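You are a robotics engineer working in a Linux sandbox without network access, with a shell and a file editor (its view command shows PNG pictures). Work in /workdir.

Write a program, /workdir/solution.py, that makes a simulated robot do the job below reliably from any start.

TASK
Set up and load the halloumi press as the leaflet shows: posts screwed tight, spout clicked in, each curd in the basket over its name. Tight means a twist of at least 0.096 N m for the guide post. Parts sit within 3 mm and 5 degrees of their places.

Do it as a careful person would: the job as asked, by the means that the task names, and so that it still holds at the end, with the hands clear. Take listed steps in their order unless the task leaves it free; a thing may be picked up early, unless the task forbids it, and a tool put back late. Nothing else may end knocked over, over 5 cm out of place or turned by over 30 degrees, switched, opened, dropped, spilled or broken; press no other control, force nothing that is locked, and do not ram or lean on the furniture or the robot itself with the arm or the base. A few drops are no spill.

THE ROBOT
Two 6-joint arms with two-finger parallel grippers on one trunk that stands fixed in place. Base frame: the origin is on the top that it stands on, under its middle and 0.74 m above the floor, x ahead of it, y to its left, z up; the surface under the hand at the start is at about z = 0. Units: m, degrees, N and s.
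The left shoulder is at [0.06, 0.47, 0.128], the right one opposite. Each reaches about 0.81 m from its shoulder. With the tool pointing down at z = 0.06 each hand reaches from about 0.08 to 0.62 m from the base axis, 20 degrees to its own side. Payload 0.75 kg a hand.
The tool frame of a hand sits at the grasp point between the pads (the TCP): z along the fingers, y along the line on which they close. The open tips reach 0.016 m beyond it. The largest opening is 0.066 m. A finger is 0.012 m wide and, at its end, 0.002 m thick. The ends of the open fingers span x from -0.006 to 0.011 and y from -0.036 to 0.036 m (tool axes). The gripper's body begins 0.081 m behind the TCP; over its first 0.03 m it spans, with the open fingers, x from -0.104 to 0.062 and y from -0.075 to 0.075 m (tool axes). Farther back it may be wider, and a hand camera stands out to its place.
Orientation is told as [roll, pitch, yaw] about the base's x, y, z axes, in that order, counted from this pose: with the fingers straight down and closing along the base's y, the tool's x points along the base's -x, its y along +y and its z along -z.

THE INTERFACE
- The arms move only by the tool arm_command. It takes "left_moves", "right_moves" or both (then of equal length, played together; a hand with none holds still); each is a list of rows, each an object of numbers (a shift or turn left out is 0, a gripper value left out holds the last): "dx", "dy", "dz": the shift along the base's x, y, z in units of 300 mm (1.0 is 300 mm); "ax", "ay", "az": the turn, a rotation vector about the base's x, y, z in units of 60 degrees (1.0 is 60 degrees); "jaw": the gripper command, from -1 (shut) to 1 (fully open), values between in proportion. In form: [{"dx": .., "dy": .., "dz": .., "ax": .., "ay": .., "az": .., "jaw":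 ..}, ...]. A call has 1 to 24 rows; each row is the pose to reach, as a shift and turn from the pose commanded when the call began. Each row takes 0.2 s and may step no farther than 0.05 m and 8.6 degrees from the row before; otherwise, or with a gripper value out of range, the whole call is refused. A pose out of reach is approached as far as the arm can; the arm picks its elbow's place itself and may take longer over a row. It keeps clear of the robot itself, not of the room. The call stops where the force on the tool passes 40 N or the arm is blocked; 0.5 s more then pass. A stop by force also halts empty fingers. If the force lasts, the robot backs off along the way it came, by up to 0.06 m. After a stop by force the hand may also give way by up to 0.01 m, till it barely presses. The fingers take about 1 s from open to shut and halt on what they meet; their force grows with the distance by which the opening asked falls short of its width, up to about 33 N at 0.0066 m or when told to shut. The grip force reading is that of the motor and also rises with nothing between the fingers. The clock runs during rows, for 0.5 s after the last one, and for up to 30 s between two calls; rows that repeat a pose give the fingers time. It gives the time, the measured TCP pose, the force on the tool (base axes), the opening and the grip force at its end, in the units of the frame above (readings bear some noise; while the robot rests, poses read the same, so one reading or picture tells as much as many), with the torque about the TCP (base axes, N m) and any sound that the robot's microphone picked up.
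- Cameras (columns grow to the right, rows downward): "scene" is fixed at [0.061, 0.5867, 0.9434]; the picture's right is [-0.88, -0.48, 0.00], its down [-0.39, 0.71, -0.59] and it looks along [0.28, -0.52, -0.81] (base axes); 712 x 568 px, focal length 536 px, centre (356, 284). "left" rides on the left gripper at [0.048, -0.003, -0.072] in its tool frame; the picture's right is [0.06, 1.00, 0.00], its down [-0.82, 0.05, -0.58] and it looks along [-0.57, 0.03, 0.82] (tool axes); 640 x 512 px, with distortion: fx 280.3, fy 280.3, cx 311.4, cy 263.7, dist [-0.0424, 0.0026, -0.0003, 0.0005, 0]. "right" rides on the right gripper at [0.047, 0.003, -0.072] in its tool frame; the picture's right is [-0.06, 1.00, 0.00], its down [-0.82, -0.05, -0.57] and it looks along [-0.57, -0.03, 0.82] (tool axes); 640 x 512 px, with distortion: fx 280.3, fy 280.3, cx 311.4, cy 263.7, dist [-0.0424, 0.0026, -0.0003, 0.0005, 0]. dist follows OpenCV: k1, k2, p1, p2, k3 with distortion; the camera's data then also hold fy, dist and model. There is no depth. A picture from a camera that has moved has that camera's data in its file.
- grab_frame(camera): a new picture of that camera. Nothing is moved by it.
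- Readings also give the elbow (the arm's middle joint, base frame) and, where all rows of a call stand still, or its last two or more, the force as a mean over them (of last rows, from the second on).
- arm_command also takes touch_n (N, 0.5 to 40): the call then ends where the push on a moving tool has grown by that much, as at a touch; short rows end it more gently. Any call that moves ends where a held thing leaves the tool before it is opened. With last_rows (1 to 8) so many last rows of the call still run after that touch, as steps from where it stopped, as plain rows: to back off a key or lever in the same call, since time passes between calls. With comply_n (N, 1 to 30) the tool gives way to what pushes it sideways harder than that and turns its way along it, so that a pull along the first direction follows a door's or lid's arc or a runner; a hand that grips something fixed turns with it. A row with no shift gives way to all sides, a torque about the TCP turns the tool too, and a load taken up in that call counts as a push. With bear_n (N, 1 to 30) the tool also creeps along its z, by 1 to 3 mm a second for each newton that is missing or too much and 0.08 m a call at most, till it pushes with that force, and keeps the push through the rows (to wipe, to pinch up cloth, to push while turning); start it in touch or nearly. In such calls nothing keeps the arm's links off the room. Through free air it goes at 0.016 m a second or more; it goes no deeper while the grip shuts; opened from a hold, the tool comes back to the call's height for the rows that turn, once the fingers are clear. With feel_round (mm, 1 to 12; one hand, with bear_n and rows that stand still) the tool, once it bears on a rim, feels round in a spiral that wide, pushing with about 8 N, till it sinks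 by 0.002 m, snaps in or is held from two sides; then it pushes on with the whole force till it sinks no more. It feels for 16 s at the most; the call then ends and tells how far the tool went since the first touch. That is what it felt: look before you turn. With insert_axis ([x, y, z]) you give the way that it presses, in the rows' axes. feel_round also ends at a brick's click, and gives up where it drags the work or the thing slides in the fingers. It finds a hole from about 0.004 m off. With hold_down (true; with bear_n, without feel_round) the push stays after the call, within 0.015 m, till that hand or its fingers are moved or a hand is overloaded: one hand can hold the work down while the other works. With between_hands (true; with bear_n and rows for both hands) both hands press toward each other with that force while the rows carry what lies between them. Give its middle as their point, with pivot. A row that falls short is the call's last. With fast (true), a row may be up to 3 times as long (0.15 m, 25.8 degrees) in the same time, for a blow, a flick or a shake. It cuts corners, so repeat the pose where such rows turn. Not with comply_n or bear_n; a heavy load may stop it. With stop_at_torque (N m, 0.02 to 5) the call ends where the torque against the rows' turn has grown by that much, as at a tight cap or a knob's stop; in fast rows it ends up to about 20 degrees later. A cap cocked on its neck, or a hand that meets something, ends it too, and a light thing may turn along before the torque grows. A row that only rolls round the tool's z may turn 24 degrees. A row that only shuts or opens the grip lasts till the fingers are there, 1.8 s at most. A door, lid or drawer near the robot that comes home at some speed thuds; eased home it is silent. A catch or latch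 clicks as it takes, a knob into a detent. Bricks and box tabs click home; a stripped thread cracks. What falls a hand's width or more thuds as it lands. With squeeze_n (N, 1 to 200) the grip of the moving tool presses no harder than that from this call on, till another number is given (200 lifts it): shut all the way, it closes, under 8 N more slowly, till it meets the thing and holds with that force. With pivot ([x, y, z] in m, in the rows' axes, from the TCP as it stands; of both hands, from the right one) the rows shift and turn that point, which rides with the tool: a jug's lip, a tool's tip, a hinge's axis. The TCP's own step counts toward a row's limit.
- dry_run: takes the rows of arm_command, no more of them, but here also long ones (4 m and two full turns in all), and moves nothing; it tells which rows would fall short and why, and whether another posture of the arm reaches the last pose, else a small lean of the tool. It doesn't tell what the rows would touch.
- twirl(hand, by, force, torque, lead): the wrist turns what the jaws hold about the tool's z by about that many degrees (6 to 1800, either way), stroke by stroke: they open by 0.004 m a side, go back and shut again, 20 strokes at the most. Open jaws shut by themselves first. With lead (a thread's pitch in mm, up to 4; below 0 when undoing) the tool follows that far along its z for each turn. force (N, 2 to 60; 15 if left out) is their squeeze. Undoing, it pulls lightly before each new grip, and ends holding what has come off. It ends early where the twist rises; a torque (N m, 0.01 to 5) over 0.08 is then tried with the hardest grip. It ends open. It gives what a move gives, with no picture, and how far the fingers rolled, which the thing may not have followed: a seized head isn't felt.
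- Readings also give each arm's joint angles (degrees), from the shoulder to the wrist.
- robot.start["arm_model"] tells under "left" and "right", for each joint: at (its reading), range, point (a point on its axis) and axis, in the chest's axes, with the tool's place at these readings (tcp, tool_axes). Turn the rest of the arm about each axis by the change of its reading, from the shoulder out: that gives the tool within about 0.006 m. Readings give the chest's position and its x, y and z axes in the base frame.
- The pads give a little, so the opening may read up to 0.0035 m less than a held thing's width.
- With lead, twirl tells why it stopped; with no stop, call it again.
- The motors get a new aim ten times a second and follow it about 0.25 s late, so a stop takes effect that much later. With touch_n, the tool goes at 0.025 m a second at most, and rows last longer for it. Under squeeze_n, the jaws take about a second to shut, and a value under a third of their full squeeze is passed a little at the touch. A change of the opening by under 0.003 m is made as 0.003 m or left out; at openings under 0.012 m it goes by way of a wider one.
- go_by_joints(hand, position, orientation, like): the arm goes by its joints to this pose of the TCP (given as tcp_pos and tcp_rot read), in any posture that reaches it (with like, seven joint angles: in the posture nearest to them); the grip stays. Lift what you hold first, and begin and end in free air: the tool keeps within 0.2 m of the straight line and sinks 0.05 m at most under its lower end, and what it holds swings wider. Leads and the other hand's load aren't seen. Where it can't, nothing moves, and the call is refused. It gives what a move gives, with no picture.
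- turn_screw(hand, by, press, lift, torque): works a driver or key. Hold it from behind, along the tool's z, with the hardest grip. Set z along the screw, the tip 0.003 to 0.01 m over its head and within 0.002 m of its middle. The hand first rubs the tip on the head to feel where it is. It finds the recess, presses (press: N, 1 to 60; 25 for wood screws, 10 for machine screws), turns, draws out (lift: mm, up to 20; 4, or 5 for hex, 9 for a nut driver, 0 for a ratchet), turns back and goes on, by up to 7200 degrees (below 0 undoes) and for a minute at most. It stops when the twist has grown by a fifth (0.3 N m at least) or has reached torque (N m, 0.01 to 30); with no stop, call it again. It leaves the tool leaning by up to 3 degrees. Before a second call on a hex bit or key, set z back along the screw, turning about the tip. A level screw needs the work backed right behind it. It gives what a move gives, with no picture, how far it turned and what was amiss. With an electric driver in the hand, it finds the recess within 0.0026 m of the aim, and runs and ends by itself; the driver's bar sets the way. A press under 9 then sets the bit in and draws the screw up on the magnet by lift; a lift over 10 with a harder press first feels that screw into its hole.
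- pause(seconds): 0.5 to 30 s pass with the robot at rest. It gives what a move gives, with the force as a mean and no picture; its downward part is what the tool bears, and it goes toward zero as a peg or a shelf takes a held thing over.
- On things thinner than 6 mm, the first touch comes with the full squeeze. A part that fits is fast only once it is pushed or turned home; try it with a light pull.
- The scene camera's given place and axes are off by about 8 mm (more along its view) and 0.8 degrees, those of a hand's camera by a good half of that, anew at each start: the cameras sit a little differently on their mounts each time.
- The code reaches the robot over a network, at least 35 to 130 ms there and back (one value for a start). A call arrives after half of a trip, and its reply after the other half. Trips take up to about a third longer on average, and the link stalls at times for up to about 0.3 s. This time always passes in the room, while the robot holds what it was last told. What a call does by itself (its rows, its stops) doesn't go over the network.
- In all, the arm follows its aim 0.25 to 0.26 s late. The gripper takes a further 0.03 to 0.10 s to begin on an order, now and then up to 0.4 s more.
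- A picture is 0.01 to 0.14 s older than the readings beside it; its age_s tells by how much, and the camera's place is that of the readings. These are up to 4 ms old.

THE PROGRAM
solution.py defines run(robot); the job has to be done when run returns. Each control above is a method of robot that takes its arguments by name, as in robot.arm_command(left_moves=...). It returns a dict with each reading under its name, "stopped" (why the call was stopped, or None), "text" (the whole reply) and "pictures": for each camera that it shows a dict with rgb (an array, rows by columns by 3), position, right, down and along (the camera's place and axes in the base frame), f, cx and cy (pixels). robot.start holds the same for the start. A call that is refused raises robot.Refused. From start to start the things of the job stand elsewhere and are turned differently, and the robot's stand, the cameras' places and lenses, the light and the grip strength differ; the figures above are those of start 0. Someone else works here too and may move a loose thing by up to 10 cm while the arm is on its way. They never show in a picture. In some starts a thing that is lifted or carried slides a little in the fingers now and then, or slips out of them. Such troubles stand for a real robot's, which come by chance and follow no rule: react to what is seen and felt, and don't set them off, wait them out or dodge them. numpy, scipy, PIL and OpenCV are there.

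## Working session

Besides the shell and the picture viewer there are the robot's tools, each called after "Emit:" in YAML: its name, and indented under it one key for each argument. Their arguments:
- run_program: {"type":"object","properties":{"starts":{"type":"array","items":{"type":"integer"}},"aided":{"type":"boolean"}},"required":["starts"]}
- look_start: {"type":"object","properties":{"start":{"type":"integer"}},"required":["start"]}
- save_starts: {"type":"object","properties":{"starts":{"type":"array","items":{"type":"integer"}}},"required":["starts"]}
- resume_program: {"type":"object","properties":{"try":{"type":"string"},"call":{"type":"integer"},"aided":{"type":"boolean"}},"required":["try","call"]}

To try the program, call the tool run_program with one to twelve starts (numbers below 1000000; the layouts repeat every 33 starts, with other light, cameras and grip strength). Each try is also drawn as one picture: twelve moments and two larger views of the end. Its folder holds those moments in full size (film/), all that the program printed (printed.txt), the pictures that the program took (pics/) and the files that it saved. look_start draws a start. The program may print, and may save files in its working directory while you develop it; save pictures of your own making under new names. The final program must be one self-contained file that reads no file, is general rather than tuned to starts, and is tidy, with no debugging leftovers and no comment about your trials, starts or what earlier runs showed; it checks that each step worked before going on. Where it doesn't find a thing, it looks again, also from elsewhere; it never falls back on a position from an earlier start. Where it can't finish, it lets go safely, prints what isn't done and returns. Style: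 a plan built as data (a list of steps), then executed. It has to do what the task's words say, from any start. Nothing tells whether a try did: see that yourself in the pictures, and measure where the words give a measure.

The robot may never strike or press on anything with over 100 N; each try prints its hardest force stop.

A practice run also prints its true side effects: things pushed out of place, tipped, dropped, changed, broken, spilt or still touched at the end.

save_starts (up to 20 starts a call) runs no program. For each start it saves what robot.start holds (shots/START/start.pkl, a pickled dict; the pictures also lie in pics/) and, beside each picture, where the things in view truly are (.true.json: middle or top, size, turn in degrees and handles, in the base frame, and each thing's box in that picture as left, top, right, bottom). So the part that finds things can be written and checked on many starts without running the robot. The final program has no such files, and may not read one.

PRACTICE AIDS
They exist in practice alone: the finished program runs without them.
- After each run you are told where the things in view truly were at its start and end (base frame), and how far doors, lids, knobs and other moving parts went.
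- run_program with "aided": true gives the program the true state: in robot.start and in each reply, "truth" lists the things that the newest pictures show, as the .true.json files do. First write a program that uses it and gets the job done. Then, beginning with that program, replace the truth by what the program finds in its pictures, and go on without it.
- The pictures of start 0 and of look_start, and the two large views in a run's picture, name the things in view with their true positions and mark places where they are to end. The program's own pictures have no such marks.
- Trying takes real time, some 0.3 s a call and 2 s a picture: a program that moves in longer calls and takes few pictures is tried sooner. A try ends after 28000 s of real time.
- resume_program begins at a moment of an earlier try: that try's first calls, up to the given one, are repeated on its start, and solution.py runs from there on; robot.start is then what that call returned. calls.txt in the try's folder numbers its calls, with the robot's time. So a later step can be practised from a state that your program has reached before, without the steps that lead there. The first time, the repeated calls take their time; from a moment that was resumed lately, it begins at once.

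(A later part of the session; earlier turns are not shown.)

```bash
cd /workdir && cat src/f_finding.py x_dev.py x_e1.py lg.sh build.py ed.py
```

```text
# -------------------------------------------------------------------- finding

@dataclass
class Looks:
    """How a kind of thing rests on the table and shows from above."""
    count: int
    rest: np.ndarray
    levels: tuple
    yaws: np.ndarray
    play: dict
    tints: list


def yaws_of(step, span=360):
    return np.arange(0, span, step) * DEG


LYING_POST = pose((0, 0, 16.4 * MM), about_y(93.9 * DEG))
CURD_TINTS = {"plain": (0.5, -0.23, -0.31), "mint": (0.45, -0.29, -0.08), "chilli": (0.35, 0.03, -0.02)}
LOOKS = {
    "board": Looks(1, pose(), (88, 10), yaws_of(3), dict(x=8, y=8, yaw=3), [(0.17, 0, 0.08)]),
    "leaflet": Looks(1, pose(), (4,), np.arange(-30, 31, 3) * DEG, dict(x=8, y=30, yaw=3), [(0.5, -0.23, -0.31)]),
    "slate": Looks(1, pose(), (4,), yaws_of(3, 180), dict(x=8, y=6, yaw=3), [(-0.25, -0.25, -0.38)]),
    "beam": Looks(1, pose(), (15,), yaws_of(3, 180), dict(x=5, y=8, yaw=2), [(-0.2, 0.04, -0.14)]),
    "curd": Looks(4, pose(), (45,), yaws_of(360), dict(x=5, y=5), list(CURD_TINTS.values())),
    "cup": Looks(1, pose(), (45,), yaws_of(360), dict(x=5, y=5), [(-0.1, -0.2, -0.3)]),
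    "weight": Looks(2, pose(), (32,), yaws_of(360), dict(x=5, y=5), [(-0.55, -0.18, -0.29)]),
    "basket": Looks(4, pose(), (32,), yaws_of(360), dict(x=5, y=5), [(-0.3, -0.09, 0.1)]),
    "follower": Looks(4, pose(), (10, 32), yaws_of(360), dict(x=5, y=5), [(0.22, -0.05, 0.05)]),
    "post": Looks(2, LYING_POST, (15,), yaws_of(6), dict(x=8, y=5, z=1, pitch=1, yaw=5), [(0.0, 0.02, 0.18)]),
    "spout": Looks(1, pose(), (10,), yaws_of(10), dict(x=5, y=5, yaw=8),
                   [(-0.5, 0.36, 0.2), (-0.2, 0.25, 0.1), (0.3, 0.15, 0.0), (0.45, -0.15, -0.2)]),
}
TINT_SPREAD = np.array([0.3, 0.08, 0.1], np.float32)
CELL = 2.5 * MM
LEAST_MERIT = {"leaflet": 0.2, "slate": 0.3, "board": 0.3, "spout": 0.65}
TABLE_TOP = np.array([[-0.05, -0.72], [0.84, 0.72]])


def likeness(tint, kinds):
    """From 0 to 1: how like one of these tints, and how unlike the table's, each tint is."""
    own, table = [np.min([(((tint - np.float32(kind)) / TINT_SPREAD) ** 2).sum(-1) for kind in group], 0)
                  for group in (kinds, [(-0.15, 0, 0), (0.1, 0, 0)])]
    return (table + 0.2) / (table + 0.6) / (1 + own / 4) ** 2


def learn_table_tint(arm, views):
    grid = np.stack(np.meshgrid(np.arange(0.1, 0.7, 0.02), np.arange(-0.6, 0.6, 0.02), [0.0]), -1)[:, :, 0]
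    tints = []
    for view in views:
        pixels, shown = view.shows(grid)
        tints.append(view.tint(pixels)[shown & (norm(grid - view.eye) < 0.5)])
    arm.table_tint = arm.table_tint + np.median(np.vstack(tints), 0)


class TopView:
    """The pictures laid over each other on level planes, in which only edges at that height coincide."""

    def __init__(self, views, area, screens=()):
        self.views, self.corner, self.screens, self.levels = views, area[0], screens, {}
        self.grid = np.stack(np.meshgrid(*[np.arange(*ends, CELL) for ends in area.T]), -1)

    def shadow(self, view, height):
        """Where the screens hide the plane at this height."""
        mask = np.zeros(self.grid.shape[:2], np.uint8)
        for screen in self.screens:
            for loft in screen.shape.lofts:
                corners = apply(screen.pose, loft) - view.eye
                depth = view.eye[2] - height
                if corners[:, 2].max() > -depth:
                    cast = view.eye[:2] + corners[:, :2] * depth / (-corners[:, 2:]).clip(0.02, depth)
                    cv2.fillConvexPoly(mask, cv2.convexHull(((cast - self.corner) / CELL).astype(np.int32)), 1)
        return mask > 0

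    def level(self, millimetres):
        """The mean tint, and the mean edge strength as a vector of twice the edge's angle."""
        if millimetres not in self.levels:
            points = np.dstack([self.grid, np.full(self.grid.shape[:2], millimetres * MM)]).astype(np.float32)
            sums = np.zeros((*points.shape[:2], 6), np.float32)
            for view in self.views:
                pixels, shown = view.shows(points)
                rays = (view.eye - points).astype(np.float32)
                weight = (shown & ~self.shadow(view, millimetres * MM)) * (rays[..., 2] / (rays ** 2).sum(2) ** 1.5) ** 2
                colour = view.sample(pixels)
                dx, dy = [cv2.Sobel(colour, -1, *axis, scale=0.125) / (colour[..., :1] + 30) for axis in ((1, 0), (0, 1))]
                edge = np.dstack([(dx * dx - dy * dy).sum(2), 2 * (dx * dy).sum(2)])
                edge /= norm(edge)[..., None] + 0.03 ** 2
                sums += np.dstack([view.tint(pixels), edge, np.ones_like(weight)]) * weight[..., None]
            means = sums[..., :5] / (sums[..., 5:] + 1)
            self.levels[millimetres] = means[..., :3], cv2.GaussianBlur(means[..., 3:], (0, 0), 0.8)
        return self.levels[millimetres]

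    def candidates(self, kind, count, rest=None):
        """The poses at which the kind's outline and tint match best."""
        shape, looks = SHAPES[kind], LOOKS[kind]
        rest = looks.rest if rest is None else rest
        facing = shape.normals @ rest[2, :3] > 0.05
        shown = (facing[:, 0] != facing[:, 1]) | (shape.crease & facing.any(1))
        points, tangents = apply(rest, shape.points[shown]), shape.tangents[shown] @ rest[:3, :3].T
        gaps = np.abs(points[:, 2:] - np.array(looks.levels) * MM)
        shown = (gaps.min(1) < 9 * MM) & (np.abs(tangents[:, 2]) < 0.7)
        points, tangents, level = points[shown], tangents[shown], gaps.argmin(1)[shown]
        skin = apply(rest, shape.skin)
        skin = skin[np.abs(skin[:, 2] - looks.levels[0] * MM) < 25 * MM]
        middle = skin.mean(0) * [1, 1, 0]
        half = int(norm((np.vstack([points, skin]) - middle)[:, :2]).max() / CELL) + 2

        def correlate(image, places, weights, yaw):
            kernel = np.zeros((2 * half + 1, 2 * half + 1), np.float32)
            cells = np.rint((places - middle) @ about_z(yaw).T / CELL).astype(int) + half
            np.add.at(kernel, (cells[:, 1], cells[:, 0]), weights)
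            return cv2.filter2D(image, -1, kernel, borderType=cv2.BORDER_CONSTANT)

        tint = likeness(self.level(looks.levels[0])[0], looks.tints)
        best, best_yaw = np.zeros((2, *tint.shape))
        for yaw in looks.yaws:
            angles = 2 * (np.arctan2(tangents[:, 1], tangents[:, 0]) + yaw) + np.pi
            edges = sum(correlate(self.level(height)[1][..., i], points[level == k], wave(angles[level == k]), yaw)
                        for k, height in enumerate(looks.levels) for i, wave in enumerate((np.cos, np.sin)))
            score = edges / len(points) * (0.2 + correlate(tint, skin, 1 / len(skin), yaw))
            best, best_yaw = np.maximum(best, score), np.where(score > best, yaw, best_yaw)
        poses = []
        for _ in range(count):
            cell = np.unravel_index(best.argmax(), best.shape)
            for flip in (0, np.pi)[:1 + (kind in ("post", "spout"))]:
                poses.append(pose((*self.grid[cell], 0), about_z(best_yaw[cell] + flip)) @ shifted(rest, -middle))
            best[norm(self.grid - self.grid[cell]) < 0.02] = 0
        return poses


def nearest_views(views, point, count):
    shown = [view for view in views if view.shows(point[None, None])[1].all()]
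    return sorted(shown, key=lambda view: norm(view.eye - point))[:count]


def tints_of(thing, views, others=()):
    """Tints of the thing's skin where the pictures show it."""
    skin = apply(thing.pose, thing.shape.skin[::1 + len(thing.shape.skin) // 400])
    tints = [np.zeros((0, 3))]
    for view in views:
        pixels, shown = view.shows(skin[None])
        shown &= ~view.hidden(skin, [(body.shape, body.pose) for body in (thing, *others)])
        tints.append(view.tint(pixels)[shown])
    return np.vstack(tints)


def merit_of(thing, found, views, others):
    """How well a fitted thing matches the pictures, by the share of its edges that was found and by its tint."""
    tints = tints_of(thing, views, others)
    return found * (0.7 + likeness(tints, LOOKS[thing.kind].tints).mean()) if len(tints) else 0.0


def flavour_of(curd, views, others):
    _, red, yellow = tints_of(curd, nearest_views(views, curd.centre, 4), others).T
    if len(red) == 0:
        return curd.flavour
    return "mint" if np.percentile(yellow - red, 80) > 0.16 else "chilli" if np.percentile(red, 80) > 0.03 else "plain"


def name_patch(board, y):
    """A grid of points over the name under the ring at y."""
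    across, up = np.meshgrid(np.sign(y) * NAME_Y[abs(y)] + np.arange(-21, 21, 0.5), np.arange(66, 79, 0.5))
    return apply(board.pose, np.dstack([np.full(up.shape, FRONT), across, up]) * MM)


def redness_of_ink(patch, view):
    """How much redder the letters in the patch are than the wood round them."""
    tints = view.tint(view.project(patch)).reshape(-1, 3)
    dark, light = np.array_split(tints[tints[:, 0].argsort()], 4)[::3]
    ink = dark.mean(0) - light.mean(0)
    return ink[1] / max(-ink[0], 0.2)


def share_on_slate(kind, T, others):
    """How much of the thing's underside lies over the slate."""
    skin = apply(T, SHAPES[kind].skin)
    underside = skin[skin[:, 2] < skin[:, 2].min() + 8 * MM]
    return max([np.mean((np.abs(apply(inverse(slate.pose), underside)) < slate.shape.skin.max(0) + 2 * MM)[:, :2].all(1))
                for slate in others if slate.kind == "slate"], default=0.0)


def fit_on_table(kind, T, views, others=()):
    """The thing fitted to the pictures near this pose, and how well it matches them."""
    shape, looks = SHAPES[kind], LOOKS[kind]
    views = nearest_views(views, apply(T, shape.centre), 8 if shape.radius > 0.1 else 4)
    play = looks.play | (dict(z=4, roll=14, pitch=14) if 0 < share_on_slate(kind, T, others) < 0.65 else {})
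    spread = spread_of(**play, axes=about_z(heading(T @ inverse(looks.rest))), pivot=T[:3, :3] @ shape.centre)
    T = search(shape, T, views, spread, others)
    T, found = refine(shape, T, views, T, spread / 2, others)
    thing = Thing(kind, T)
    return thing, merit_of(thing, found, views, others)


def overlaps(thing, other):
    """Whether the two would take up much the same place on the table."""
    if "slate" in (thing.kind, other.kind) or norm(thing.centre - other.centre) > thing.shape.radius + other.shape.radius:
        return False
    small, large = sorted((thing, other), key=lambda body: body.shape.radius)
    gaps = cKDTree(apply(large.pose, large.shape.skin)[:, :2]).query(apply(small.pose, small.shape.skin)[:, :2])[0]
    return np.mean(gaps < 3 * MM) > 0.4


def find_things(views, wanted, known, area=TABLE_TOP):
    """Looks for the wanted numbers of each kind among the known things. Gives those that it is sure of."""
    screens = [thing for thing in known if thing.kind in ("board", "leaflet", "slate")]
    top, fits, found = TopView(views, area, screens), [], []
    for kind, count in wanted.items():
        for T in top.candidates(kind, count + 4):
            raised = SLATE_TOP * MM * min(1, 2 * share_on_slate(kind, T, screens))
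            fits.append(fit_on_table(kind, shifted(T, raised * UP), views, screens))
    for thing, merit in sorted(fits, key=lambda fit: -fit[1]):
        taken = sum(other.kind == thing.kind for other in found) == wanted[thing.kind]
        if merit > LEAST_MERIT.get(thing.kind, 0.45) and not taken and not any(overlaps(thing, other) for other in known + found):
            found.append(thing)
    for curd in (thing for thing in found if thing.kind == "curd"):
        curd.flavour = flavour_of(curd, views, [other for other in known + found if other is not curd])
    return found

# ---- dev harness
import pickle, os, re, time, copy, traceback
np.set_printoptions(precision=1,suppress=True,linewidth=190)
START=int(re.search(r'start(\d+)',os.getcwd()).group(1)) if 'start' in os.getcwd() else -1
RUN=os.path.basename(os.getcwd())
S6=np.repeat([1e3,1/DEG],3)
class Counted:
    def __init__(s,robot,n=0): s.__dict__.update(r=robot,n=n,start=robot.start,Refused=robot.Refused)
    def __getattr__(s,k):
        f=getattr(s.r,k)
        def g(*a,**kw):
            s.__dict__['n']+=1; return f(*a,**kw)
        return g
ROBOT=None
def say(*a):
    with open('log.txt','a') as f: print('[%d]'%ROBOT.n,*a,file=f)
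def shout(*a): say(*a); print('[%d]'%ROBOT.n,*a,flush=True)
def armstate(a): return {k:v for k,v in a.__dict__.items() if k not in('robot','reply','cargo')}
def save(shop,label=''):
    os.makedirs('/workdir/state',exist_ok=True)
    d=dict(arms=[armstate(a) for a in shop.arms],things=[dict(t.__dict__) for t in shop.things],extra=dict(names=shop.names,carried=None,busy=None),parts={PLAN.index(k):shop.things.index(v) for k,v in shop.parts.items()},seated=[PLAN.index(k) for k in shop.seated])
    pickle.dump(d,open(f'/workdir/state/{RUN}_{ROBOT.n}.pkl','wb')); say('SAVED',label)
def restore(robot,run,n):
    global ROBOT
    ROBOT=Counted(robot,n); d=pickle.load(open(f'/workdir/state/{run}_{n}.pkl','rb'))
    shop=Workshop.__new__(Workshop); shop.arms=[]; shop.__dict__.update(d['extra'])
    for s in d['arms']:
        a=Arm.__new__(Arm); a.__dict__.update(s); a.cargo=None; a.robot=ROBOT; a.read(robot.start); shop.arms.append(a)
    shop.things=[Thing(**t) for t in d['things']]; shop.parts={PLAN[k]:shop.things[v] for k,v in d['parts'].items()}
    shop.seated={PLAN[k] for k in d['seated']}
    return shop
def fresh(robot):
    global ROBOT
    ROBOT=Counted(robot); return Workshop(ROBOT)
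def overlay(v,items,name,others=()):
    P=[v.project(apply(T,s.points[v.outline(s,T,others)])) for s,T in items]
    A=np.vstack(P) if sum(map(len,P)) else np.array([[320,256.]])
    half=int(np.clip(np.ptp(A,axis=0).max()/2+35,90,256)); c=(A.min(0)+A.max(0))/2
    x0=int(np.clip(c[0]-half,0,640-2*half)); y0=int(np.clip(c[1]-half,0,512-2*half)); scale=260/half
    im=cv2.resize(v.rgb[y0:y0+2*half,x0:x0+2*half,::-1],(520,520),interpolation=cv2.INTER_CUBIC)
    for p in P:
        for u in (p-[x0,y0]+.5)*scale-.5: cv2.circle(im,(int(round(u[0]*8)),int(round(u[1]*8))),5,(255,255,0),-1,cv2.LINE_AA,3)
    os.makedirs('ov',exist_ok=True); cv2.imwrite(f'ov/{name}.jpg',cv2.rotate(im,cv2.ROTATE_180))
_look=Arm.look
def look(a):
    v=_look(a); v.call=ROBOT.n; return v
Arm.look=look
_best=best_fit
def best_fit(shape,T,views,doubt,plays,others):
    U,found=_best(shape,T,views,doubt,plays,others)
    kind=([k for k,s in SHAPES.items() if s is shape]+['board'])[0]; st=traceback.extract_stack()
    caller=[f.name for f in st[:-1] if f.name not in('refit','board_shift','<genexpr>','<listcomp>')][-1]
    d=twist_between(T,U); A=views[0].tool[:3,:3] if caller=='fit_in_hand' else np.eye(3)
    c=shape.centre if kind!='board' else apply(inverse(T),np.mean([v.tool[:3,3] for v in views],0))
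    say('   ',caller,kind,'found %.2f'%found,'moved',np.r_[(apply(U,c)-apply(T,c))@A,d[3:]@A]*S6)
    with open('fits.pkl','ab') as f: pickle.dump(dict(n=ROBOT.n,caller=caller,kind=kind,T=T,U=U,found=found,doubt=doubt,plays=plays,views=[dict(call=v.call,hand=v.arm.hand,tool=v.tool,pose=v.pose,opening=v.opening) for v in views],others=[(o.kind,o.pose) for o in others]),f)
    for i,v in enumerate(views[-2:]): overlay(v,[(shape,U)],'%04d_%s_%s%s'%(ROBOT.n,kind,caller,'_%d'%v.call if caller in('measure','find_again','locate_board') else ''),others)
    return U,found
def state(a): return 'w %.1f f %.1f F %s M %s'%(a.opening*1e3,a.reply[a.hand+'_finger_force'],np.array(a.reply[a.hand+'_wrist_force']),a.reply[a.hand+'_moment'])
_send=Arm.send
def send(a,c,**o):
    try: _send(a,c,**o)
    finally:
        for line in a.reply['text'].split('\n'):
            if line.strip() and not re.match('time:|(left|right)(_| joints allow)|chest |stops so far',line): say('   !!',line[:200])
Arm.send=send
_balk=Arm.balk
def balk(a,reason): say('   BALK',a.hand,reason,'q',a.q/DEG,'tcp',a.tool[:3,3]*1e3,state(a)); _balk(a,reason)
Arm.balk=balk
_grip=Arm.grip
def grip(a,o,*s,**k):
    _grip(a,o,*s,**k)
    if o==0: say('    grip',state(a))
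Arm.grip=grip
_settle=Arm.settle
def settle(a,T,tip,*r,**k):
    m0=a.miss(T,tip); n=ROBOT.n; TRACE.clear()
    try: _settle(a,T,tip,*r,**k)
    finally: say('    settle',m0[:3]*1e3,'->',a.miss(T,tip)*S6,'in',ROBOT.n-n,*(['trace',np.array(TRACE)[:,:3].ravel()*1e3] if len(TRACE)>4 else []))
Arm.settle=settle
_lower=Hands.lower
def lower(s,a,T,way,foot,end,arc):
    n=ROBOT.n; TRACE.clear(); g=_lower(s,a,T,way,foot,end,arc); say('    lower to %.0f: %.1f'%(end*1e3,g*1e3),'lateral',np.array(TRACE)[:,:2].ravel()*1e3 if TRACE else '','z',np.array(TRACE)[:,2]*1e3 if TRACE else '','rot',a.miss(T,foot)[3:]/DEG,state(a)); return g
TRACE=[]; _inch=Arm.inch
def inch(a,T,tip,arc,free=True): _inch(a,T,tip,arc,free); TRACE.append(a.miss(T,tip))
Arm.inch=inch
Hands.lower=lower
def describe(t,leg): say(t.kind,t.flavour,t.centre*1e3,leg.arm.hand,'tilt %.0f/%.0f'%(lean(-t.pose@leg.grasp.tool)/DEG,lean(-leg.target@leg.grasp.tool)/DEG),'pinch',apply(leg.grasp.tool,leg.grasp.pinch)*1e3,'cost %.1f'%leg.cost,'->',leg.target[:3,3]*1e3,'final' if leg.final else '')
def dump(arms,views,name,**more):
    A={a.hand:armstate(a) for a in arms}
    V=[{**v.__dict__,'arm':v.arm.hand,'colour':None,'rgb':cv2.imencode('.png',v.rgb)[1]} for v in views]
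    pickle.dump(dict(arms=A,views=V,**more),open(name,'wb'))
_calibrate=calibrate
def calibrate(arms,views):
    e=_calibrate(arms,views); say('calibrated %.2f'%e); dump(arms,views,'survey.pkl'); return e
_take=Hands.take
def take(s,t,leg): describe(t,leg); _take(s,t,leg)
Hands.take=take
_drive=Arm.drive
def drive(a,T,free=True,relax=True):
    _drive(a,T,free,relax)
    if not relax: say('    stroke Mz %.2f'%a.twist,'w %.1f'%(a.opening*1e3),'off',a.miss(a.tool_at(T[-1]),STROKE_PINCH)[:3]*1e3)
    elif a.load<0: say('    press',a.load,a.miss(a.tool_at(T[-1]),STROKE_PINCH)*S6,state(a))
Arm.drive=drive
_merit=merit_of
def merit_of(t,found,views,others):
    m=_merit(t,found,views,others)
    if traceback.extract_stack()[-2].name=='refit': say('      merit %.2f'%m)
    return m
_measure=Workshop.measure
def measure(s,step,count):
    r=_measure(s,step,count); t=s.parts[step]; m=inverse(step.place(s.board))@t.pose
    say('    PLACE',t.kind,np.r_[apply(m,t.shape.centre)-t.shape.centre,turn_of(m[:3,:3])]*S6,'misfit %.2f'%r,'board',s.board.pose[:2,3]*1e3,'%.2f'%(heading(s.board.pose)/DEG)); return r
Workshop.measure=measure
_fit=Workshop.fit
def fit(s,step,tol):
    try: _fit(s,step,tol)
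    except Trouble as e: shout('TROUBLE step',PLAN.index(step),e); raise
Workshop.fit=fit
for _n in ('free_hands','locate_board','find_again','search_table','set_down','stand_down'):
    def _w(s,*a,_f=getattr(Workshop,_n),_n=_n):
        say('  --',_n,*[t.kind for t in a if hasattr(t,'kind')])
        try: _f(s,*a)
        except Trouble as e: shout('  FAILED',_n,e); raise
    setattr(Workshop,_n,_w)
def work(shop,steps):
    try:
        for i in steps:
            step=PLAN[i]; say('=== STEP',i,step.kind,'friction',*[np.round(a.friction/DEG,2).tolist() for a in shop.arms]); save(shop)
            shop.complete(step)
        save(shop); shout('DONE')
    except (Trouble,Defeat) as e: shout('GIVEN UP',i,e)
    finally: shop.stand_down()
def run(robot):
    shop=fresh(robot); shop.survey(); shop.read_names(); say(shop.names,[(t.flavour,t.lost) for t in shop.all_of('curd')])
    work(shop,range(len(PLAN)))
lg () 
{ 
    awk -v a=$2 -v b=$3 '{n=substr($1,2)+0; if(n>=a&&n<=b)print}' runs/$1/log.txt | awk '{$1=$1};1' | cut -c1-230
}
import glob,sys
src=''.join(open(f).read() for f in sorted(glob.glob('/workdir/src/*.py'))).rstrip()+'\n'
open('/workdir/core.py','w').write(src)
if len(sys.argv)>1:
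    extra=''.join('\n\n'+open(f).read() for f in sys.argv[1:] if f!='final')
    open('/workdir/solution.py','w').write(src+extra)
def sub(p,a,b):
    p='/workdir/src/'+[f for f in __import__('os').listdir('/workdir/src') if f.startswith(p)][0] if len(p)==1 else p
    s=open(p).read(); assert s.count(a)==1,(p,a,s.count(a)); open(p,'w').write(s.replace(a,b))
def between(p,a,b,new):
    p='/workdir/src/'+[f for f in __import__('os').listdir('/workdir/src') if f.startswith(p)][0] if len(p)==1 else p
    s=open(p).read(); assert s.count(a)==1,(p,a,s.count(a)); i=s.index(a); j=s.index(b,i); open(p,'w').write(s[:i]+new+s[j:])
```

```bash
cd /workdir && cat t_land.py && . ./lg.sh && grep -n "STEP\|TROUBLE" runs/030_start25/log.txt | cut -c1-80 | head -40
```

```text
from dv import *
import sys,re
def fits(name):
    F=[]
    with open(f'runs/{name}/fits.pkl','rb') as f:
        while True:
            try: F.append(pickle.load(f))
            except EOFError: return F
def nums(s): return np.array(list(map(float,re.findall(r'-?\d+\.?\d*',s))))
if __name__=='__main__':
  rows=[]
  for name in sys.argv[1:]:
    F=fits(name); L=open(f'runs/{name}/log.txt').read().split('\n'); cur=None; board=None
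    for l in L:
        m=re.match(r'\[(\d+)\] (.*)',l)
        if not m: continue
        n,t=int(m[1]),m[2].strip()
        if 'final' in t and 'tilt' in t:
            cur=dict(kind=t.split()[0],goal=nums(t.split('->')[1]),tilt=nums(t.split('tilt')[1])[1],n=n,hand='left' in t,board=board)
        elif 'TROUBLE' in t: cur=None
        elif cur and t.startswith('settle'): cur['miss']=nums(t.split('->')[1])[:6]
        elif cur and t.startswith('lower'): cur['h']=nums(t)[1]
        elif cur and t.startswith('grip'): cur['w']=nums(t)[:2]
        elif t.startswith('PLACE'):
            x=nums(t); board=x[7:10]
            if cur and cur['kind'] in('basket','curd','follower') and cur['board'] is not None:
                aim=[r for r in F if r['caller']=='aim' and cur['n']<r['n']<n][-1]; tool=aim['views'][0]['tool']
                H=[r for r in F if r['caller']=='fit_in_hand' and cur['n']<r['n']<n]
                b=cur['board']; g=about_z(-b[2]*DEG)[:2,:2]@(cur['goal'][:2]-b[:2]); g[1]-=min(RING_Y,key=lambda y:abs(y-g[1]))
                e=about_z(board[2]*DEG)[:2,:2]@(x[:2]-g)
                side=unit(tool[:2,1]); fwd=np.array([side[1],-side[0]]); fwd*=np.sign(fwd@tool[:2,2]) or 1
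                A=np.array([fwd,side]); c=SHAPES[cur['kind']].centre
                sl=sum(np.r_[(apply(r['U'],c)-apply(r['T'],c))@r['views'][0]['tool'][:3,:3]*1e3,twist_between(r['T'],r['U'])[3:]@r['views'][0]['tool'][:3,:3]/DEG] for r in H)
                rows.append((cur['kind'],cur['tilt'],name[-2:],n,'L' if cur['hand'] else 'R','cam %+.0f'%np.sign(fwd@tool[:2,0]),'err',A@e,'z %.1f'%x[2],'miss',-A@cur['miss'][:2],'h %.1f'%(cur['h']),'slide',sl,'w',cur['w']))
            cur=None
  np.set_printoptions(precision=1,formatter={'float':lambda x:'%4.1f'%x})
  for r in sorted(rows,key=lambda r:r[:2]): print(*r)
  for k in ('basket','curd','follower'):
    for lo,hi in((0,20),(20,35),(35,60)):
        E=np.array([r[7]-r[10] for r in rows if r[0]==k and lo<=r[1]<hi])
        if len(E): print(k,lo,hi,len(E),E.mean(0),E.std(0))
3:[67] === STEP 0 post friction [0.34, 0.25, 0.18, 0.09, 0.18, 0.0] [0.21, 0.29,
118:[239] === STEP 1 post friction [0.34, 0.21, 0.24, 0.07, 0.19, 0.08] [0.27, 0
225:[410] === STEP 2 cup friction [0.33, 0.29, 0.24, 0.0, 0.18, 0.0] [0.27, 0.28
230:[417] TROUBLE step 2 the cup isn't where it was
262:[510] === STEP 3 spout friction [0.3, 0.23, 0.14, 0.05, 0.23, 0.02] [0.26, 0
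292:[568] === STEP 4 basket friction [0.33, 0.26, 0.16, 0.04, 0.2, 0.0] [0.24, 0
314:[607] === STEP 5 basket friction [0.31, 0.31, 0.2, 0.02, 0.13, 0.01] [0.29, 
336:[647] === STEP 6 basket friction [0.28, 0.27, 0.1, 0.05, 0.02, 0.08] [0.26, 
358:[691] === STEP 7 basket friction [0.3, 0.29, 0.2, 0.09, 0.07, 0.02] [0.24, 0
380:[731] === STEP 8 curd friction [0.29, 0.26, 0.16, 0.01, 0.02, 0.01] [0.23, 0
420:[817] === STEP 9 curd friction [0.35, 0.27, 0.17, 0.04, 0.14, 0.0] [0.21, 0.
460:[902] TROUBLE step 9 the curd doesn't sit in its place
485:[964] === STEP 10 curd friction [0.34, 0.21, 0.15, 0.09, 0.09, 0.0] [0.25, 0
513:[1020] === STEP 11 curd friction [0.34, 0.22, 0.1, 0.09, 0.17, 0.01] [0.26, 
561:[1122] === STEP 12 follower friction [0.36, 0.29, 0.14, 0.09, 0.02, 0.0] [0.
589:[1174] === STEP 13 follower friction [0.36, 0.18, 0.15, 0.04, 0.15, 0.08] [0
625:[1241] TROUBLE step 13 the follower doesn't sit in its place
650:[1289] === STEP 14 follower friction [0.3, 0.23, 0.18, 0.03, 0.05, 0.07] [0.
678:[1337] === STEP 15 follower friction [0.35, 0.3, 0.11, 0.04, 0.07, 0.0] [0.2
714:[1412] TROUBLE step 15 the follower doesn't sit in its place
747:[1477] TROUBLE step 15 the follower doesn't sit in its place
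780:[1549] TROUBLE step 15 the follower doesn't sit in its place
813:[1622] TROUBLE step 15 the follower doesn't sit in its place
838:[1675] === STEP 16 beam friction [0.3, 0.27, 0.19, 0.0, 0.05, 0.0] [0.2, 0.2
883:[1773] === STEP 17 weight friction [0.35, 0.26, 0.16, 0.09, 0.04, 0.0] [0.25
916:[1850] === STEP 18 weight friction [0.34, 0.3, 0.21, 0.04, 0.08, 0.01] [0.23
```

```bash
cd /workdir && (timeout 560 python3 t_kin.py 5 7 11 31 2>&1 | tail -8)
```

```text
5 31s [717] post:R27/66(9)screwL0/240 post:R22/72(8)screwR0/240 spou:L16/16(11) beam:L24/24(8)
7 55s [748] post:R9/8(12)>[0.21 -0.20]>L40/54(7)screwL0/240 post:R22/72(8)screwR30/120 spou:L25/25(20)>[0.19 0.13]>L8/8(5) beam:L16/16(7)
11 46s [702] post:R53/42(22)>[0.27 -0.02]>L12/12(4)screwL0/240 post:R46/48(7)screwR40/100 spou:L8/8(5) beam:L16/16(5)
31 42s [756] post:R15/78(10)screwL0/240 post:R33/32(21)>[0.18 -0.26]>R34/60(7)screwR0/240 spou:L24/24(6) beam:L32/32(9)
```

```bash
cd /workdir && . ./lg.sh && lg 030_start25 1337 1680 | cut -c1-200
```

```text
[1337] measure board found 0.75 moved [ 0.3 0.7 -0.1 0. 0. 0.1]
[1337] measure board found 0.85 moved [ 0.5 -0.7 -1. 0. 0. -0.1]
[1337] measure board found 0.79 moved [-0.7 0.5 -0.6 0. 0. -0.2]
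[1337] measure follower found 0.80 moved [-1.2 0.4 -1.2 0.2 0.2 0. ]
[1337] merit 0.83
[1337] PLACE follower [-1.2 0.4 -1.2 0.2 0.1 0. ] misfit 0.56 board [494.1 48.7] 2.02
[1337] === STEP 15 follower friction [0.35, 0.3, 0.11, 0.04, 0.07, 0.0] [0.26, 0.24, 0.14, 0.06, 0.01, 0.01]
[1337] SAVED
[1352] measure board found 0.74 moved [-0.8 -0.7 -0.8 0. 0. -0.2]
[1352] measure board found 0.87 moved [ 0. -0.1 -1.5 0. 0. -0.1]
[1352] measure board found 0.79 moved [ 0.1 0.9 -0.7 0. 0. -0. ]
[1352] measure curd found 0.94 moved [-1.2 1.7 -1.3 0.1 -0.1 -0. ]
[1352] merit 1.01
[1352] PLACE curd [-1.1 1.8 -1.3 0.1 -0.1 -0. ] misfit 0.81 board [493.4 47.9] 1.85
[1352] follower [621.1 388.5 15. ] left tilt 40/40 pinch [ 0. 0. 23.] cost 7.4 -> [496. -50.2 133.7] final
[1359] sight follower found 0.84 moved [ 1.6 -0.4 -1.1 0. 0. -0. ]
[1359] merit 0.87
[1360] settle [0.2 0.5 0.2] -> [0.2 0.5 0.2 0.1 0.1 0.1] in 0
[1361] sight follower found 0.80 moved [ 0.1 0.3 0.3 0. 0. -0. ]
[1361] merit 0.77
[1362] settle [ 0.4 -0.2 -0.8] -> [ 0.4 -0.2 -0.8 -0.1 -0.1 -0. ] in 0
[1363] grip w 16.7 f 17.5 F [ 2.1 -0.4 -0.2] M [0.06, 0.12, -0.02]
[1365] fit_in_hand follower found 0.82 moved [-0.6 0.5 0.7 -0. 0.1 0. ]
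[1370] fit_in_hand follower found 0.83 moved [-0.3 0. 0.7 0.1 0.4 -0.1]
[1370] aim board found 0.83 moved [ 1. 0.8 -1.3 0. -0. 0.1]
[1375] settle [ -1.6 1.3 -13.7] -> [ 0. 0.2 -0.3 0.1 0.2 -0. ] in 5
[1376] lower to 0: 0.3 lateral [-0.2 0.7] z [1.] rot [-0.1 0. 0.1] w 16.7 f 17.2 F [ 6.8 -7. 1.4] M [0.18, 0.03, -0.05]
[1380] settle [-0.2 0.7 0.5] -> [ 0.5 -0.2 -0.8 -0.2 -0. -0. ] in 4
[1391] measure board found 0.77 moved [ 0.7 0.7 -0.2 -0.1 -0.1 0.3]
[1391] measure board found 0.84 moved [ 0.1 -0.2 -0.9 0. 0. -0.1]
[1391] measure board found 0.75 moved [-0.8 0.5 -0.6 0. 0. -0.2]
[1391] measure follower found 0.76 moved [-1.6 1.8 -1.3 0.2 0.1 -0. ]
[1391] merit 0.88
[1391] PLACE follower [-1.6 1.9 -1.3 0.2 0.1 -0. ] misfit 0.91 board [494.1 48.4] 2.11
[1412] measure board found 0.74 moved [-0.4 0.4 -1.2 -0. 0. -0.1]
[1412] measure board found 0.82 moved [ 0.5 -0.1 -1.8 0. 0. -0.1]
[1412] measure board found 0.89 moved [-0.3 -0.5 -1.6 0. 0. -0.2]
[1412] measure board found 0.78 moved [-0.4 0.1 -1.1 -0. -0. -0.1]
[1412] measure board found 0.77 moved [ 0.1 0.1 -0.7 0. 0. -0. ]
[1412] measure follower found 0.81 moved [-1.5 1.6 -0.9 0.1 -0.1 -0. ]
[1412] merit 0.90
[1412] PLACE follower [-1.4 1.7 -0.9 0.1 -0.1 -0. ] misfit 0.79 board [493.7 48.6] 2.03
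[1412] TROUBLE step 15 the follower doesn't sit in its place
[1412] -- free_hands
[1412] -- locate_board
[1427] locate_board board found 0.71 moved [ 0.4 0.2 -0.6 0. 0. -0.1]
[1427] locate_board board found 0.70 moved [ 0.2 0.1 -0.6 -0. 0. -0.1]
[1427] follower [495.8 -48.5 147.8] left tilt 48/48 pinch [-0. -0. 23.] cost 8.3 -> [496.7 -49.3 133.7] final
[1435] sight follower found 0.78 moved [-0.1 0.4 -1.3 0. -0. 0. ]
[1435] merit 0.84
[1437] settle [-0.5 0.6 -1.6] -> [ 0.1 -0.6 0.8 -0.2 -0.1 -0.1] in 1
[1438] sight follower found 0.74 moved [-0.2 0.2 -0.2 0. 0. 0. ]
[1438] merit 0.72
[1439] settle [ 0.7 -0.1 0.3] -> [ 0.7 -0.1 0.3 -0.2 -0.2 -0.1] in 0
[1440] grip w 17.0 f 18.2 F [ 0.6 -0.2 0.2] M [-0.08, -0.04, 0.02]
[1442] fit_in_hand follower found 0.81 moved [-1.5 0.6 1.5 0.1 1.1 -0.1]
[1445] fit_in_hand follower found 0.86 moved [-0.1 0.2 0.3 0.1 -0.1 -0.1]
[1445] aim board found 0.82 moved [ 0.3 0.1 -1.1 0. 0. 0.1]
[1447] settle [ 1.3 0.9 -12.6] -> [ 0.2 -0.1 -0.2 0.1 0. 0.1] in 2
[1449] lower to 0: -0.3 lateral [-0.3 1.1 -0.4 0.2] z [-3.4 0.3] rot [-0.1 -0.3 -0. ] w 17.0 f 17.2 F [ 2. -2.6 0.9] M [0.13, 0.1, 0.02]
[1449] settle [-0.4 0.2 0.8] -> [-0.4 0.2 0.8 -0.1 -0.3 -0. ] in 0
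[1461] measure board found 0.77 moved [ 0.4 -0.6 -0.5 -0. 0. 0.1]
[1461] measure board found 0.85 moved [ 0.3 -0.1 -0.7 0. 0. 0. ]
[1461] measure board found 0.75 moved [-0.8 0.1 -0.4 -0. 0. -0.2]
[1461] measure follower found 0.79 moved [-1.4 1.7 -1.5 0.1 0.1 -0. ]
[1461] merit 0.89
[1461] PLACE follower [-1.4 1.7 -1.5 0.1 0.1 -0. ] misfit 0.88 board [494.1 48.3] 2.00
[1477] measure board found 0.76 moved [-0.3 0.1 -0.5 0. 0.1 -0.1]
[1477] measure board found 0.80 moved [ 0.4 -0.2 -0.8 0. 0. 0.1]
[1477] measure board found 0.88 moved [-0.1 -0.2 -1.4 0. 0. -0. ]
[1477] measure board found 0.82 moved [ 0.2 0.3 -0.5 0. 0. -0. ]
[1477] measure board found 0.77 moved [-0. 0.7 -0.8 0. 0. -0.1]
[1477] measure follower found 0.83 moved [-1.3 1.8 -1.2 0.3 0.1 -0. ]
[1477] merit 0.96
[1477] PLACE follower [-1.2 1.8 -1.2 0.3 0.1 -0. ] misfit 0.84 board [493.7 48.3] 1.87
[1477] TROUBLE step 15 the follower doesn't sit in its place
[1477] -- free_hands
[1477] -- locate_board
[1492] locate_board board found 0.72 moved [ 0.5 0.4 -0.2 -0. -0. 0. ]
[1492] locate_board board found 0.73 moved [ 0. 0. -0.1 -0. 0. 0. ]
[1492] follower [496.1 -48.5 147.5] left tilt 48/48 pinch [-0. -0. 23.] cost 8.3 -> [496.8 -49.5 133.7] final
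[1500] sight follower found 0.78 moved [ 0.2 -0. -1.2 -0. -0. 0. ]
[1500] merit 0.83
[1503] settle [-1.1 0.4 -2.6] -> [-0.2 0.3 0.3 0.1 -0. 0.1] in 2
[1504] sight follower found 0.71 moved [ 0.9 -0.4 -0.1 0. -0. 0. ]
[1504] merit 0.71
[1505] settle [ 0.7 -0.4 -0. ] -> [ 0.7 -0.4 -0. -0.1 -0.4 0.1] in 0
[1506] grip w 16.7 f 19.5 F [ 0. 1. -0.7] M [-0.1, -0.04, -0.04]
[1508] fit_in_hand follower found 0.83 moved [ 0.6 0.8 0.4 0.1 0.4 -0.1]
[1511] fit_in_hand follower found 0.83 moved [-0.4 0.1 0.2 -0. 0.1 0. ]
[1511] aim board found 0.80 moved [ 0.3 0.3 -1.3 0. 0. 0. ]
[1513] settle [ 1.8 0.2 -11.4] -> [ 0.4 -0.1 0.7 -0.2 -0.1 0.1] in 2
[1516] lower to 0: -0.4 lateral [-0.9 0.5 -0.4 -0.1 -0.8 0.7] z [-2.5 -1.9 -1.6] rot [-0.3 0. 0.2] w 16.7 f 19.0 F [ 3.9 -3.6 0.6] M [0.18, 0.05, -0.09]
[1517] settle [-0.8 0.7 0.9] -> [-0.5 -0.4 -0.5 -0.5 0. 0.1] in 1
[1529] measure board found 0.71 moved [ 0.3 0. -0.3 -0.1 0. 0.1]
[1529] measure board found 0.83 moved [ 0.3 -0.2 -1. -0. 0. -0. ]
[1529] measure board found 0.81 moved [-1.1 0.3 -0.8 0. 0. -0.2]
[1529] measure follower found 0.80 moved [-0.8 2.3 -1.4 0.1 -0.1 -0. ]
[1529] merit 0.89
[1529] PLACE follower [-0.7 2.3 -1.4 0.1 -0.1 -0. ] misfit 0.93 board [494.3 48.4] 2.03
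[1549] measure board found 0.79 moved [-0.4 0.7 -1.1 -0.1 0.1 -0. ]
[1549] measure board found 0.85 moved [-0.1 -0.2 -1.5 0. 0. -0.1]
[1549] measure board found 0.82 moved [ 0.6 -0.4 -1.9 0. 0. -0. ]
[1549] measure board found 0.80 moved [-0.2 0.3 -0.7 -0. 0. -0. ]
[1549] measure board found 0.83 moved [ 0.7 0.4 -0.3 -0. 0. 0. ]
[1549] measure follower found 0.82 moved [-0.7 2.4 -1.1 0. -0.2 -0. ]
[1549] merit 0.95
[1549] PLACE follower [-0.6 2.4 -1.1 -0. -0.2 -0. ] misfit 0.92 board [493.4 48.8] 2.00
[1549] TROUBLE step 15 the follower doesn't sit in its place
[1549] -- free_hands
[1549] -- locate_board
[1564] locate_board board found 0.74 moved [ 0.6 0. -0.7 -0. 0.1 -0.1]
[1564] locate_board board found 0.73 moved [ 0.2 0.1 -0.7 -0. 0.1 -0. ]
[1564] follower [496.4 -47.9 147.6] left tilt 48/48 pinch [-0. 0. 23.] cost 8.3 -> [496.5 -49.4 133.7] final
[1572] sight follower found 0.88 moved [ 0.6 -0.2 -1.7 0. 0. -0. ]
[1572] merit 0.93
[1574] settle [-0.4 0.3 -2.3] -> [-0.3 -0.2 -0.5 -0.2 0. -0.1] in 1
[1575] sight follower found 0.88 moved [ 0.2 -0. 0.2 0. 0. -0. ]
[1575] merit 0.87
[1578] settle [ 1.3 1.7 -2.3] -> [-0.2 0.5 1.1 0.1 -0.1 -0.3] in 2
[1579] grip w 16.7 f 17.4 F [ 2. -2.2 0.2] M [-0.05, 0.04, 0.0]
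[1581] fit_in_hand follower found 0.81 moved [-0.5 0.8 0.4 -0. 0.4 0. ]
[1583] fit_in_hand follower found 0.82 moved [-0.3 -0.1 0.3 0. 0.2 -0. ]
[1583] aim board found 0.81 moved [ 0.4 0.3 -1.2 0. 0. 0. ]
[1586] settle [ 0.7 -0.6 -8.3] -> [ 0.2 -0.1 -0.2 0.1 -0.1 -0.1] in 3
[1589] lower to 0: 0.0 lateral [-1.1 -0. 0.2 -0.7 -0. -0. ] z [-3.7 -1.2 -2. ] rot [-0.1 -0.2 -0.1] w 16.7 f 17.4 F [-3.7 4.5 -1.8] M [-0.1, -0.09, 0.01]
[1589] settle [-0. -0. 0.5] -> [-0. -0. 0.5 -0.1 -0.2 -0.1] in 0
[1600] measure board found 0.75 moved [ 0.4 -0.1 0.1 -0.1 0. 0.2]
[1600] measure board found 0.82 moved [ 0.3 -0.4 -0.9 -0. 0. -0. ]
[1600] measure board found 0.81 moved [-0.7 0.6 -0.6 0. 0. -0.1]
[1600] measure follower found 0.85 moved [-0.9 3.1 -1.3 0.3 -0.3 0. ]
[1600] merit 0.98
[1600] PLACE follower [-0.8 3.2 -1.3 0.3 -0.3 0. ] misfit 1.17 board [494. 48.6] 2.04
[1622] measure board found 0.76 moved [-0.3 0.5 -1.2 0.1 0.1 -0.1]
[1622] measure board found 0.77 moved [ 0.8 -1. -1.6 0. 0. 0. ]
[1622] measure board found 0.82 moved [-0.4 -0.5 -1. -0. -0. -0.1]
[1622] measure board found 0.83 moved [ 0.2 -0.7 -0.3 0. 0.1 -0. ]
[1622] measure board found 0.75 moved [ 0.3 0. -1.2 0. -0. -0. ]
[1622] measure follower found 0.77 moved [-0.7 3.2 -1.2 0.3 -0.1 0. ]
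[1622] merit 0.90
[1622] PLACE follower [-0.6 3.2 -1.2 0.3 -0.1 0. ] misfit 1.15 board [493.4 49.5] 1.99
[1622] TROUBLE step 15 the follower doesn't sit in its place
[1622] -- free_hands
[1622] -- locate_board
[1638] locate_board board found 0.75 moved [ 0.5 -0.4 -0.4 -0. 0. -0. ]
[1638] locate_board board found 0.75 moved [ 0.1 -0. -0.2 -0. 0. -0. ]
[1638] follower [496.5 -46.9 147.5] left tilt 48/48 pinch [-0. 0. 23.] cost 8.3 -> [496.7 -49.2 133.7] final
[1646] sight follower found 0.84 moved [ 0.1 -0.1 -1.3 -0. 0. -0. ]
[1646] merit 0.87
[1648] settle [-0.2 -1.3 0.3] -> [-0.4 -0. -1.1 0.3 0.3 0.1] in 1
[1649] sight follower found 0.86 moved [ 0.4 -0.6 -0.4 0. 0. -0. ]
[1649] merit 0.81
[1652] settle [ 0.9 -0.4 -1.1] -> [-0.5 0.6 -1. 0.1 -0.1 -0.1] in 2
[1653] grip w 16.7 f 18.2 F [ 1. -1.7 -0.7] M [-0.09, -0.09, 0.02]
[1655] fit_in_hand follower found 0.85 moved [-0.5 0.6 0.1 0.1 0.2 -0.1]
[1657] fit_in_hand follower found 0.83 moved [-0. 0.1 0.3 0. 0.1 -0. ]
[1657] aim board found 0.81 moved [ 0.3 0.2 -1.3 0. 0. 0. ]
[1659] settle [ -0.5 0.1 -11. ] -> [ 0.3 -0.1 -0. -0.1 -0.2 0.1] in 2
[1662] lower to 0: -1.1 lateral [-0.4 0.5 -0.7 0.6 -0.8 -0.4] z [-0.4 -1.6 -0.9] rot [-0.4 -0.5 -0.3] w 16.7 f 17.4 F [ 1.5 -2.6 0.5] M [0.14, 0.09, 0.0]
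[1663] settle [-0.8 -0.4 1.6] -> [-0.2 -0.1 1. -0.5 -0.3 0.2] in 1
[1675] measure board found 0.74 moved [ 0.2 -0.4 0. -0.1 0. 0.1]
[1675] measure board found 0.85 moved [ 0.2 -0.3 -0.7 0. 0. -0. ]
[1675] measure board found 0.81 moved [-0.8 0.6 -0.7 0. 0. -0.1]
[1675] measure follower found 0.82 moved [-0.6 1.7 -1.4 0.1 -0.1 -0. ]
[1675] merit 0.91
[1675] PLACE follower [-0.6 1.7 -1.4 0.1 -0.1 -0. ] misfit 0.75 board [494. 48.2] 1.99
[1675] === STEP 16 beam friction [0.3, 0.27, 0.19, 0.0, 0.05, 0.0] [0.2, 0.29, 0.13, 0.08, 0.02, 0.0]
[1675] SAVED
```

```bash
cd /workdir && ls runs/030_start25/ov | awk -F_ '$1>=1337 && $1<=1480' | tr '\n' ' '; cat mont.py
```

```text
1337_board_measure_1332.jpg 1337_board_measure_1337.jpg 1337_follower_measure_1332.jpg 1337_follower_measure_1337.jpg 1352_board_measure_1344.jpg 1352_board_measure_1352.jpg 1352_curd_measure_1344.jpg 1352_curd_measure_1352.jpg 1359_follower_sight.jpg 1361_follower_sight.jpg 1365_follower_fit_in_hand.jpg 1370_board_aim.jpg 1370_follower_fit_in_hand.jpg 1391_board_measure_1386.jpg 1391_board_measure_1391.jpg 1391_follower_measure_1386.jpg 1391_follower_measure_1391.jpg 1412_board_measure_1397.jpg 1412_board_measure_1402.jpg 1412_board_measure_1408.jpg 1412_board_measure_1412.jpg 1412_follower_measure_1408.jpg 1412_follower_measure_1412.jpg 1427_board_locate_board_1419.jpg 1427_board_locate_board_1427.jpg 1435_follower_sight.jpg 1438_follower_sight.jpg 1442_follower_fit_in_hand.jpg 1445_board_aim.jpg 1445_follower_fit_in_hand.jpg 1461_board_measure_1455.jpg 1461_board_measure_1461.jpg 1461_follower_measure_1455.jpg 1461_follower_measure_1461.jpg 1477_board_measure_1467.jpg 1477_board_measure_1469.jpg 1477_board_measure_1475.jpg 1477_board_measure_1477.jpg 1477_follower_measure_1475.jpg 1477_follower_measure_1477.jpg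 import sys, cv2, numpy as np
def mont(files,out,cols=3,scale=1.0,rot=False,label=True):
    ims=[]
    for f in files:
        im=cv2.imread(f) if isinstance(f,str) else f
        if rot: im=cv2.rotate(im,cv2.ROTATE_180)
        if scale!=1: im=cv2.resize(im,None,fx=scale,fy=scale,interpolation=cv2.INTER_CUBIC if scale>1 else cv2.INTER_AREA)
        if label and isinstance(f,str):
            cv2.putText(im,f.split('/')[-1][:-4],(4,16),0,0.55,(0,0,0),3); cv2.putText(im,f.split('/')[-1][:-4],(4,16),0,0.55,(255,255,0),1)
        ims.append(im)
    H=max(i.shape[0] for i in ims); W=max(i.shape[1] for i in ims)
    rows=(len(ims)+cols-1)//cols
    m=np.zeros((rows*H,min(cols,len(ims))*W,3),np.uint8)
    for k,i in enumerate(ims): m[k//cols*H:k//cols*H+i.shape[0],k%cols*W:k%cols*W+i.shape[1]]=i
    cv2.imwrite(out,m)
if __name__=='__main__':
    a=sys.argv
    mont(a[5:],a[1],int(a[2]),float(a[3]),a[4]=='1')
```

```bash
cd /workdir && o=runs/030_start25/ov; python3 mont.py v/a.png 3 1 0 $o/1438_follower_sight.jpg $o/1445_follower_fit_in_hand.jpg $o/1445_board_aim.jpg $o/1461_follower_measure_1455.jpg $o/1461_follower_measure_1461.jpg $o/1461_board_measure_1455.jpg; ls runs/030_start25; cat runs/030_start25/*.json 2>/dev/null | head -c 600
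```

```text
calls.txt
film
film.png
fits.pkl
log.txt
ov
pics
printed.txt
solution.py
survey.pkl
```

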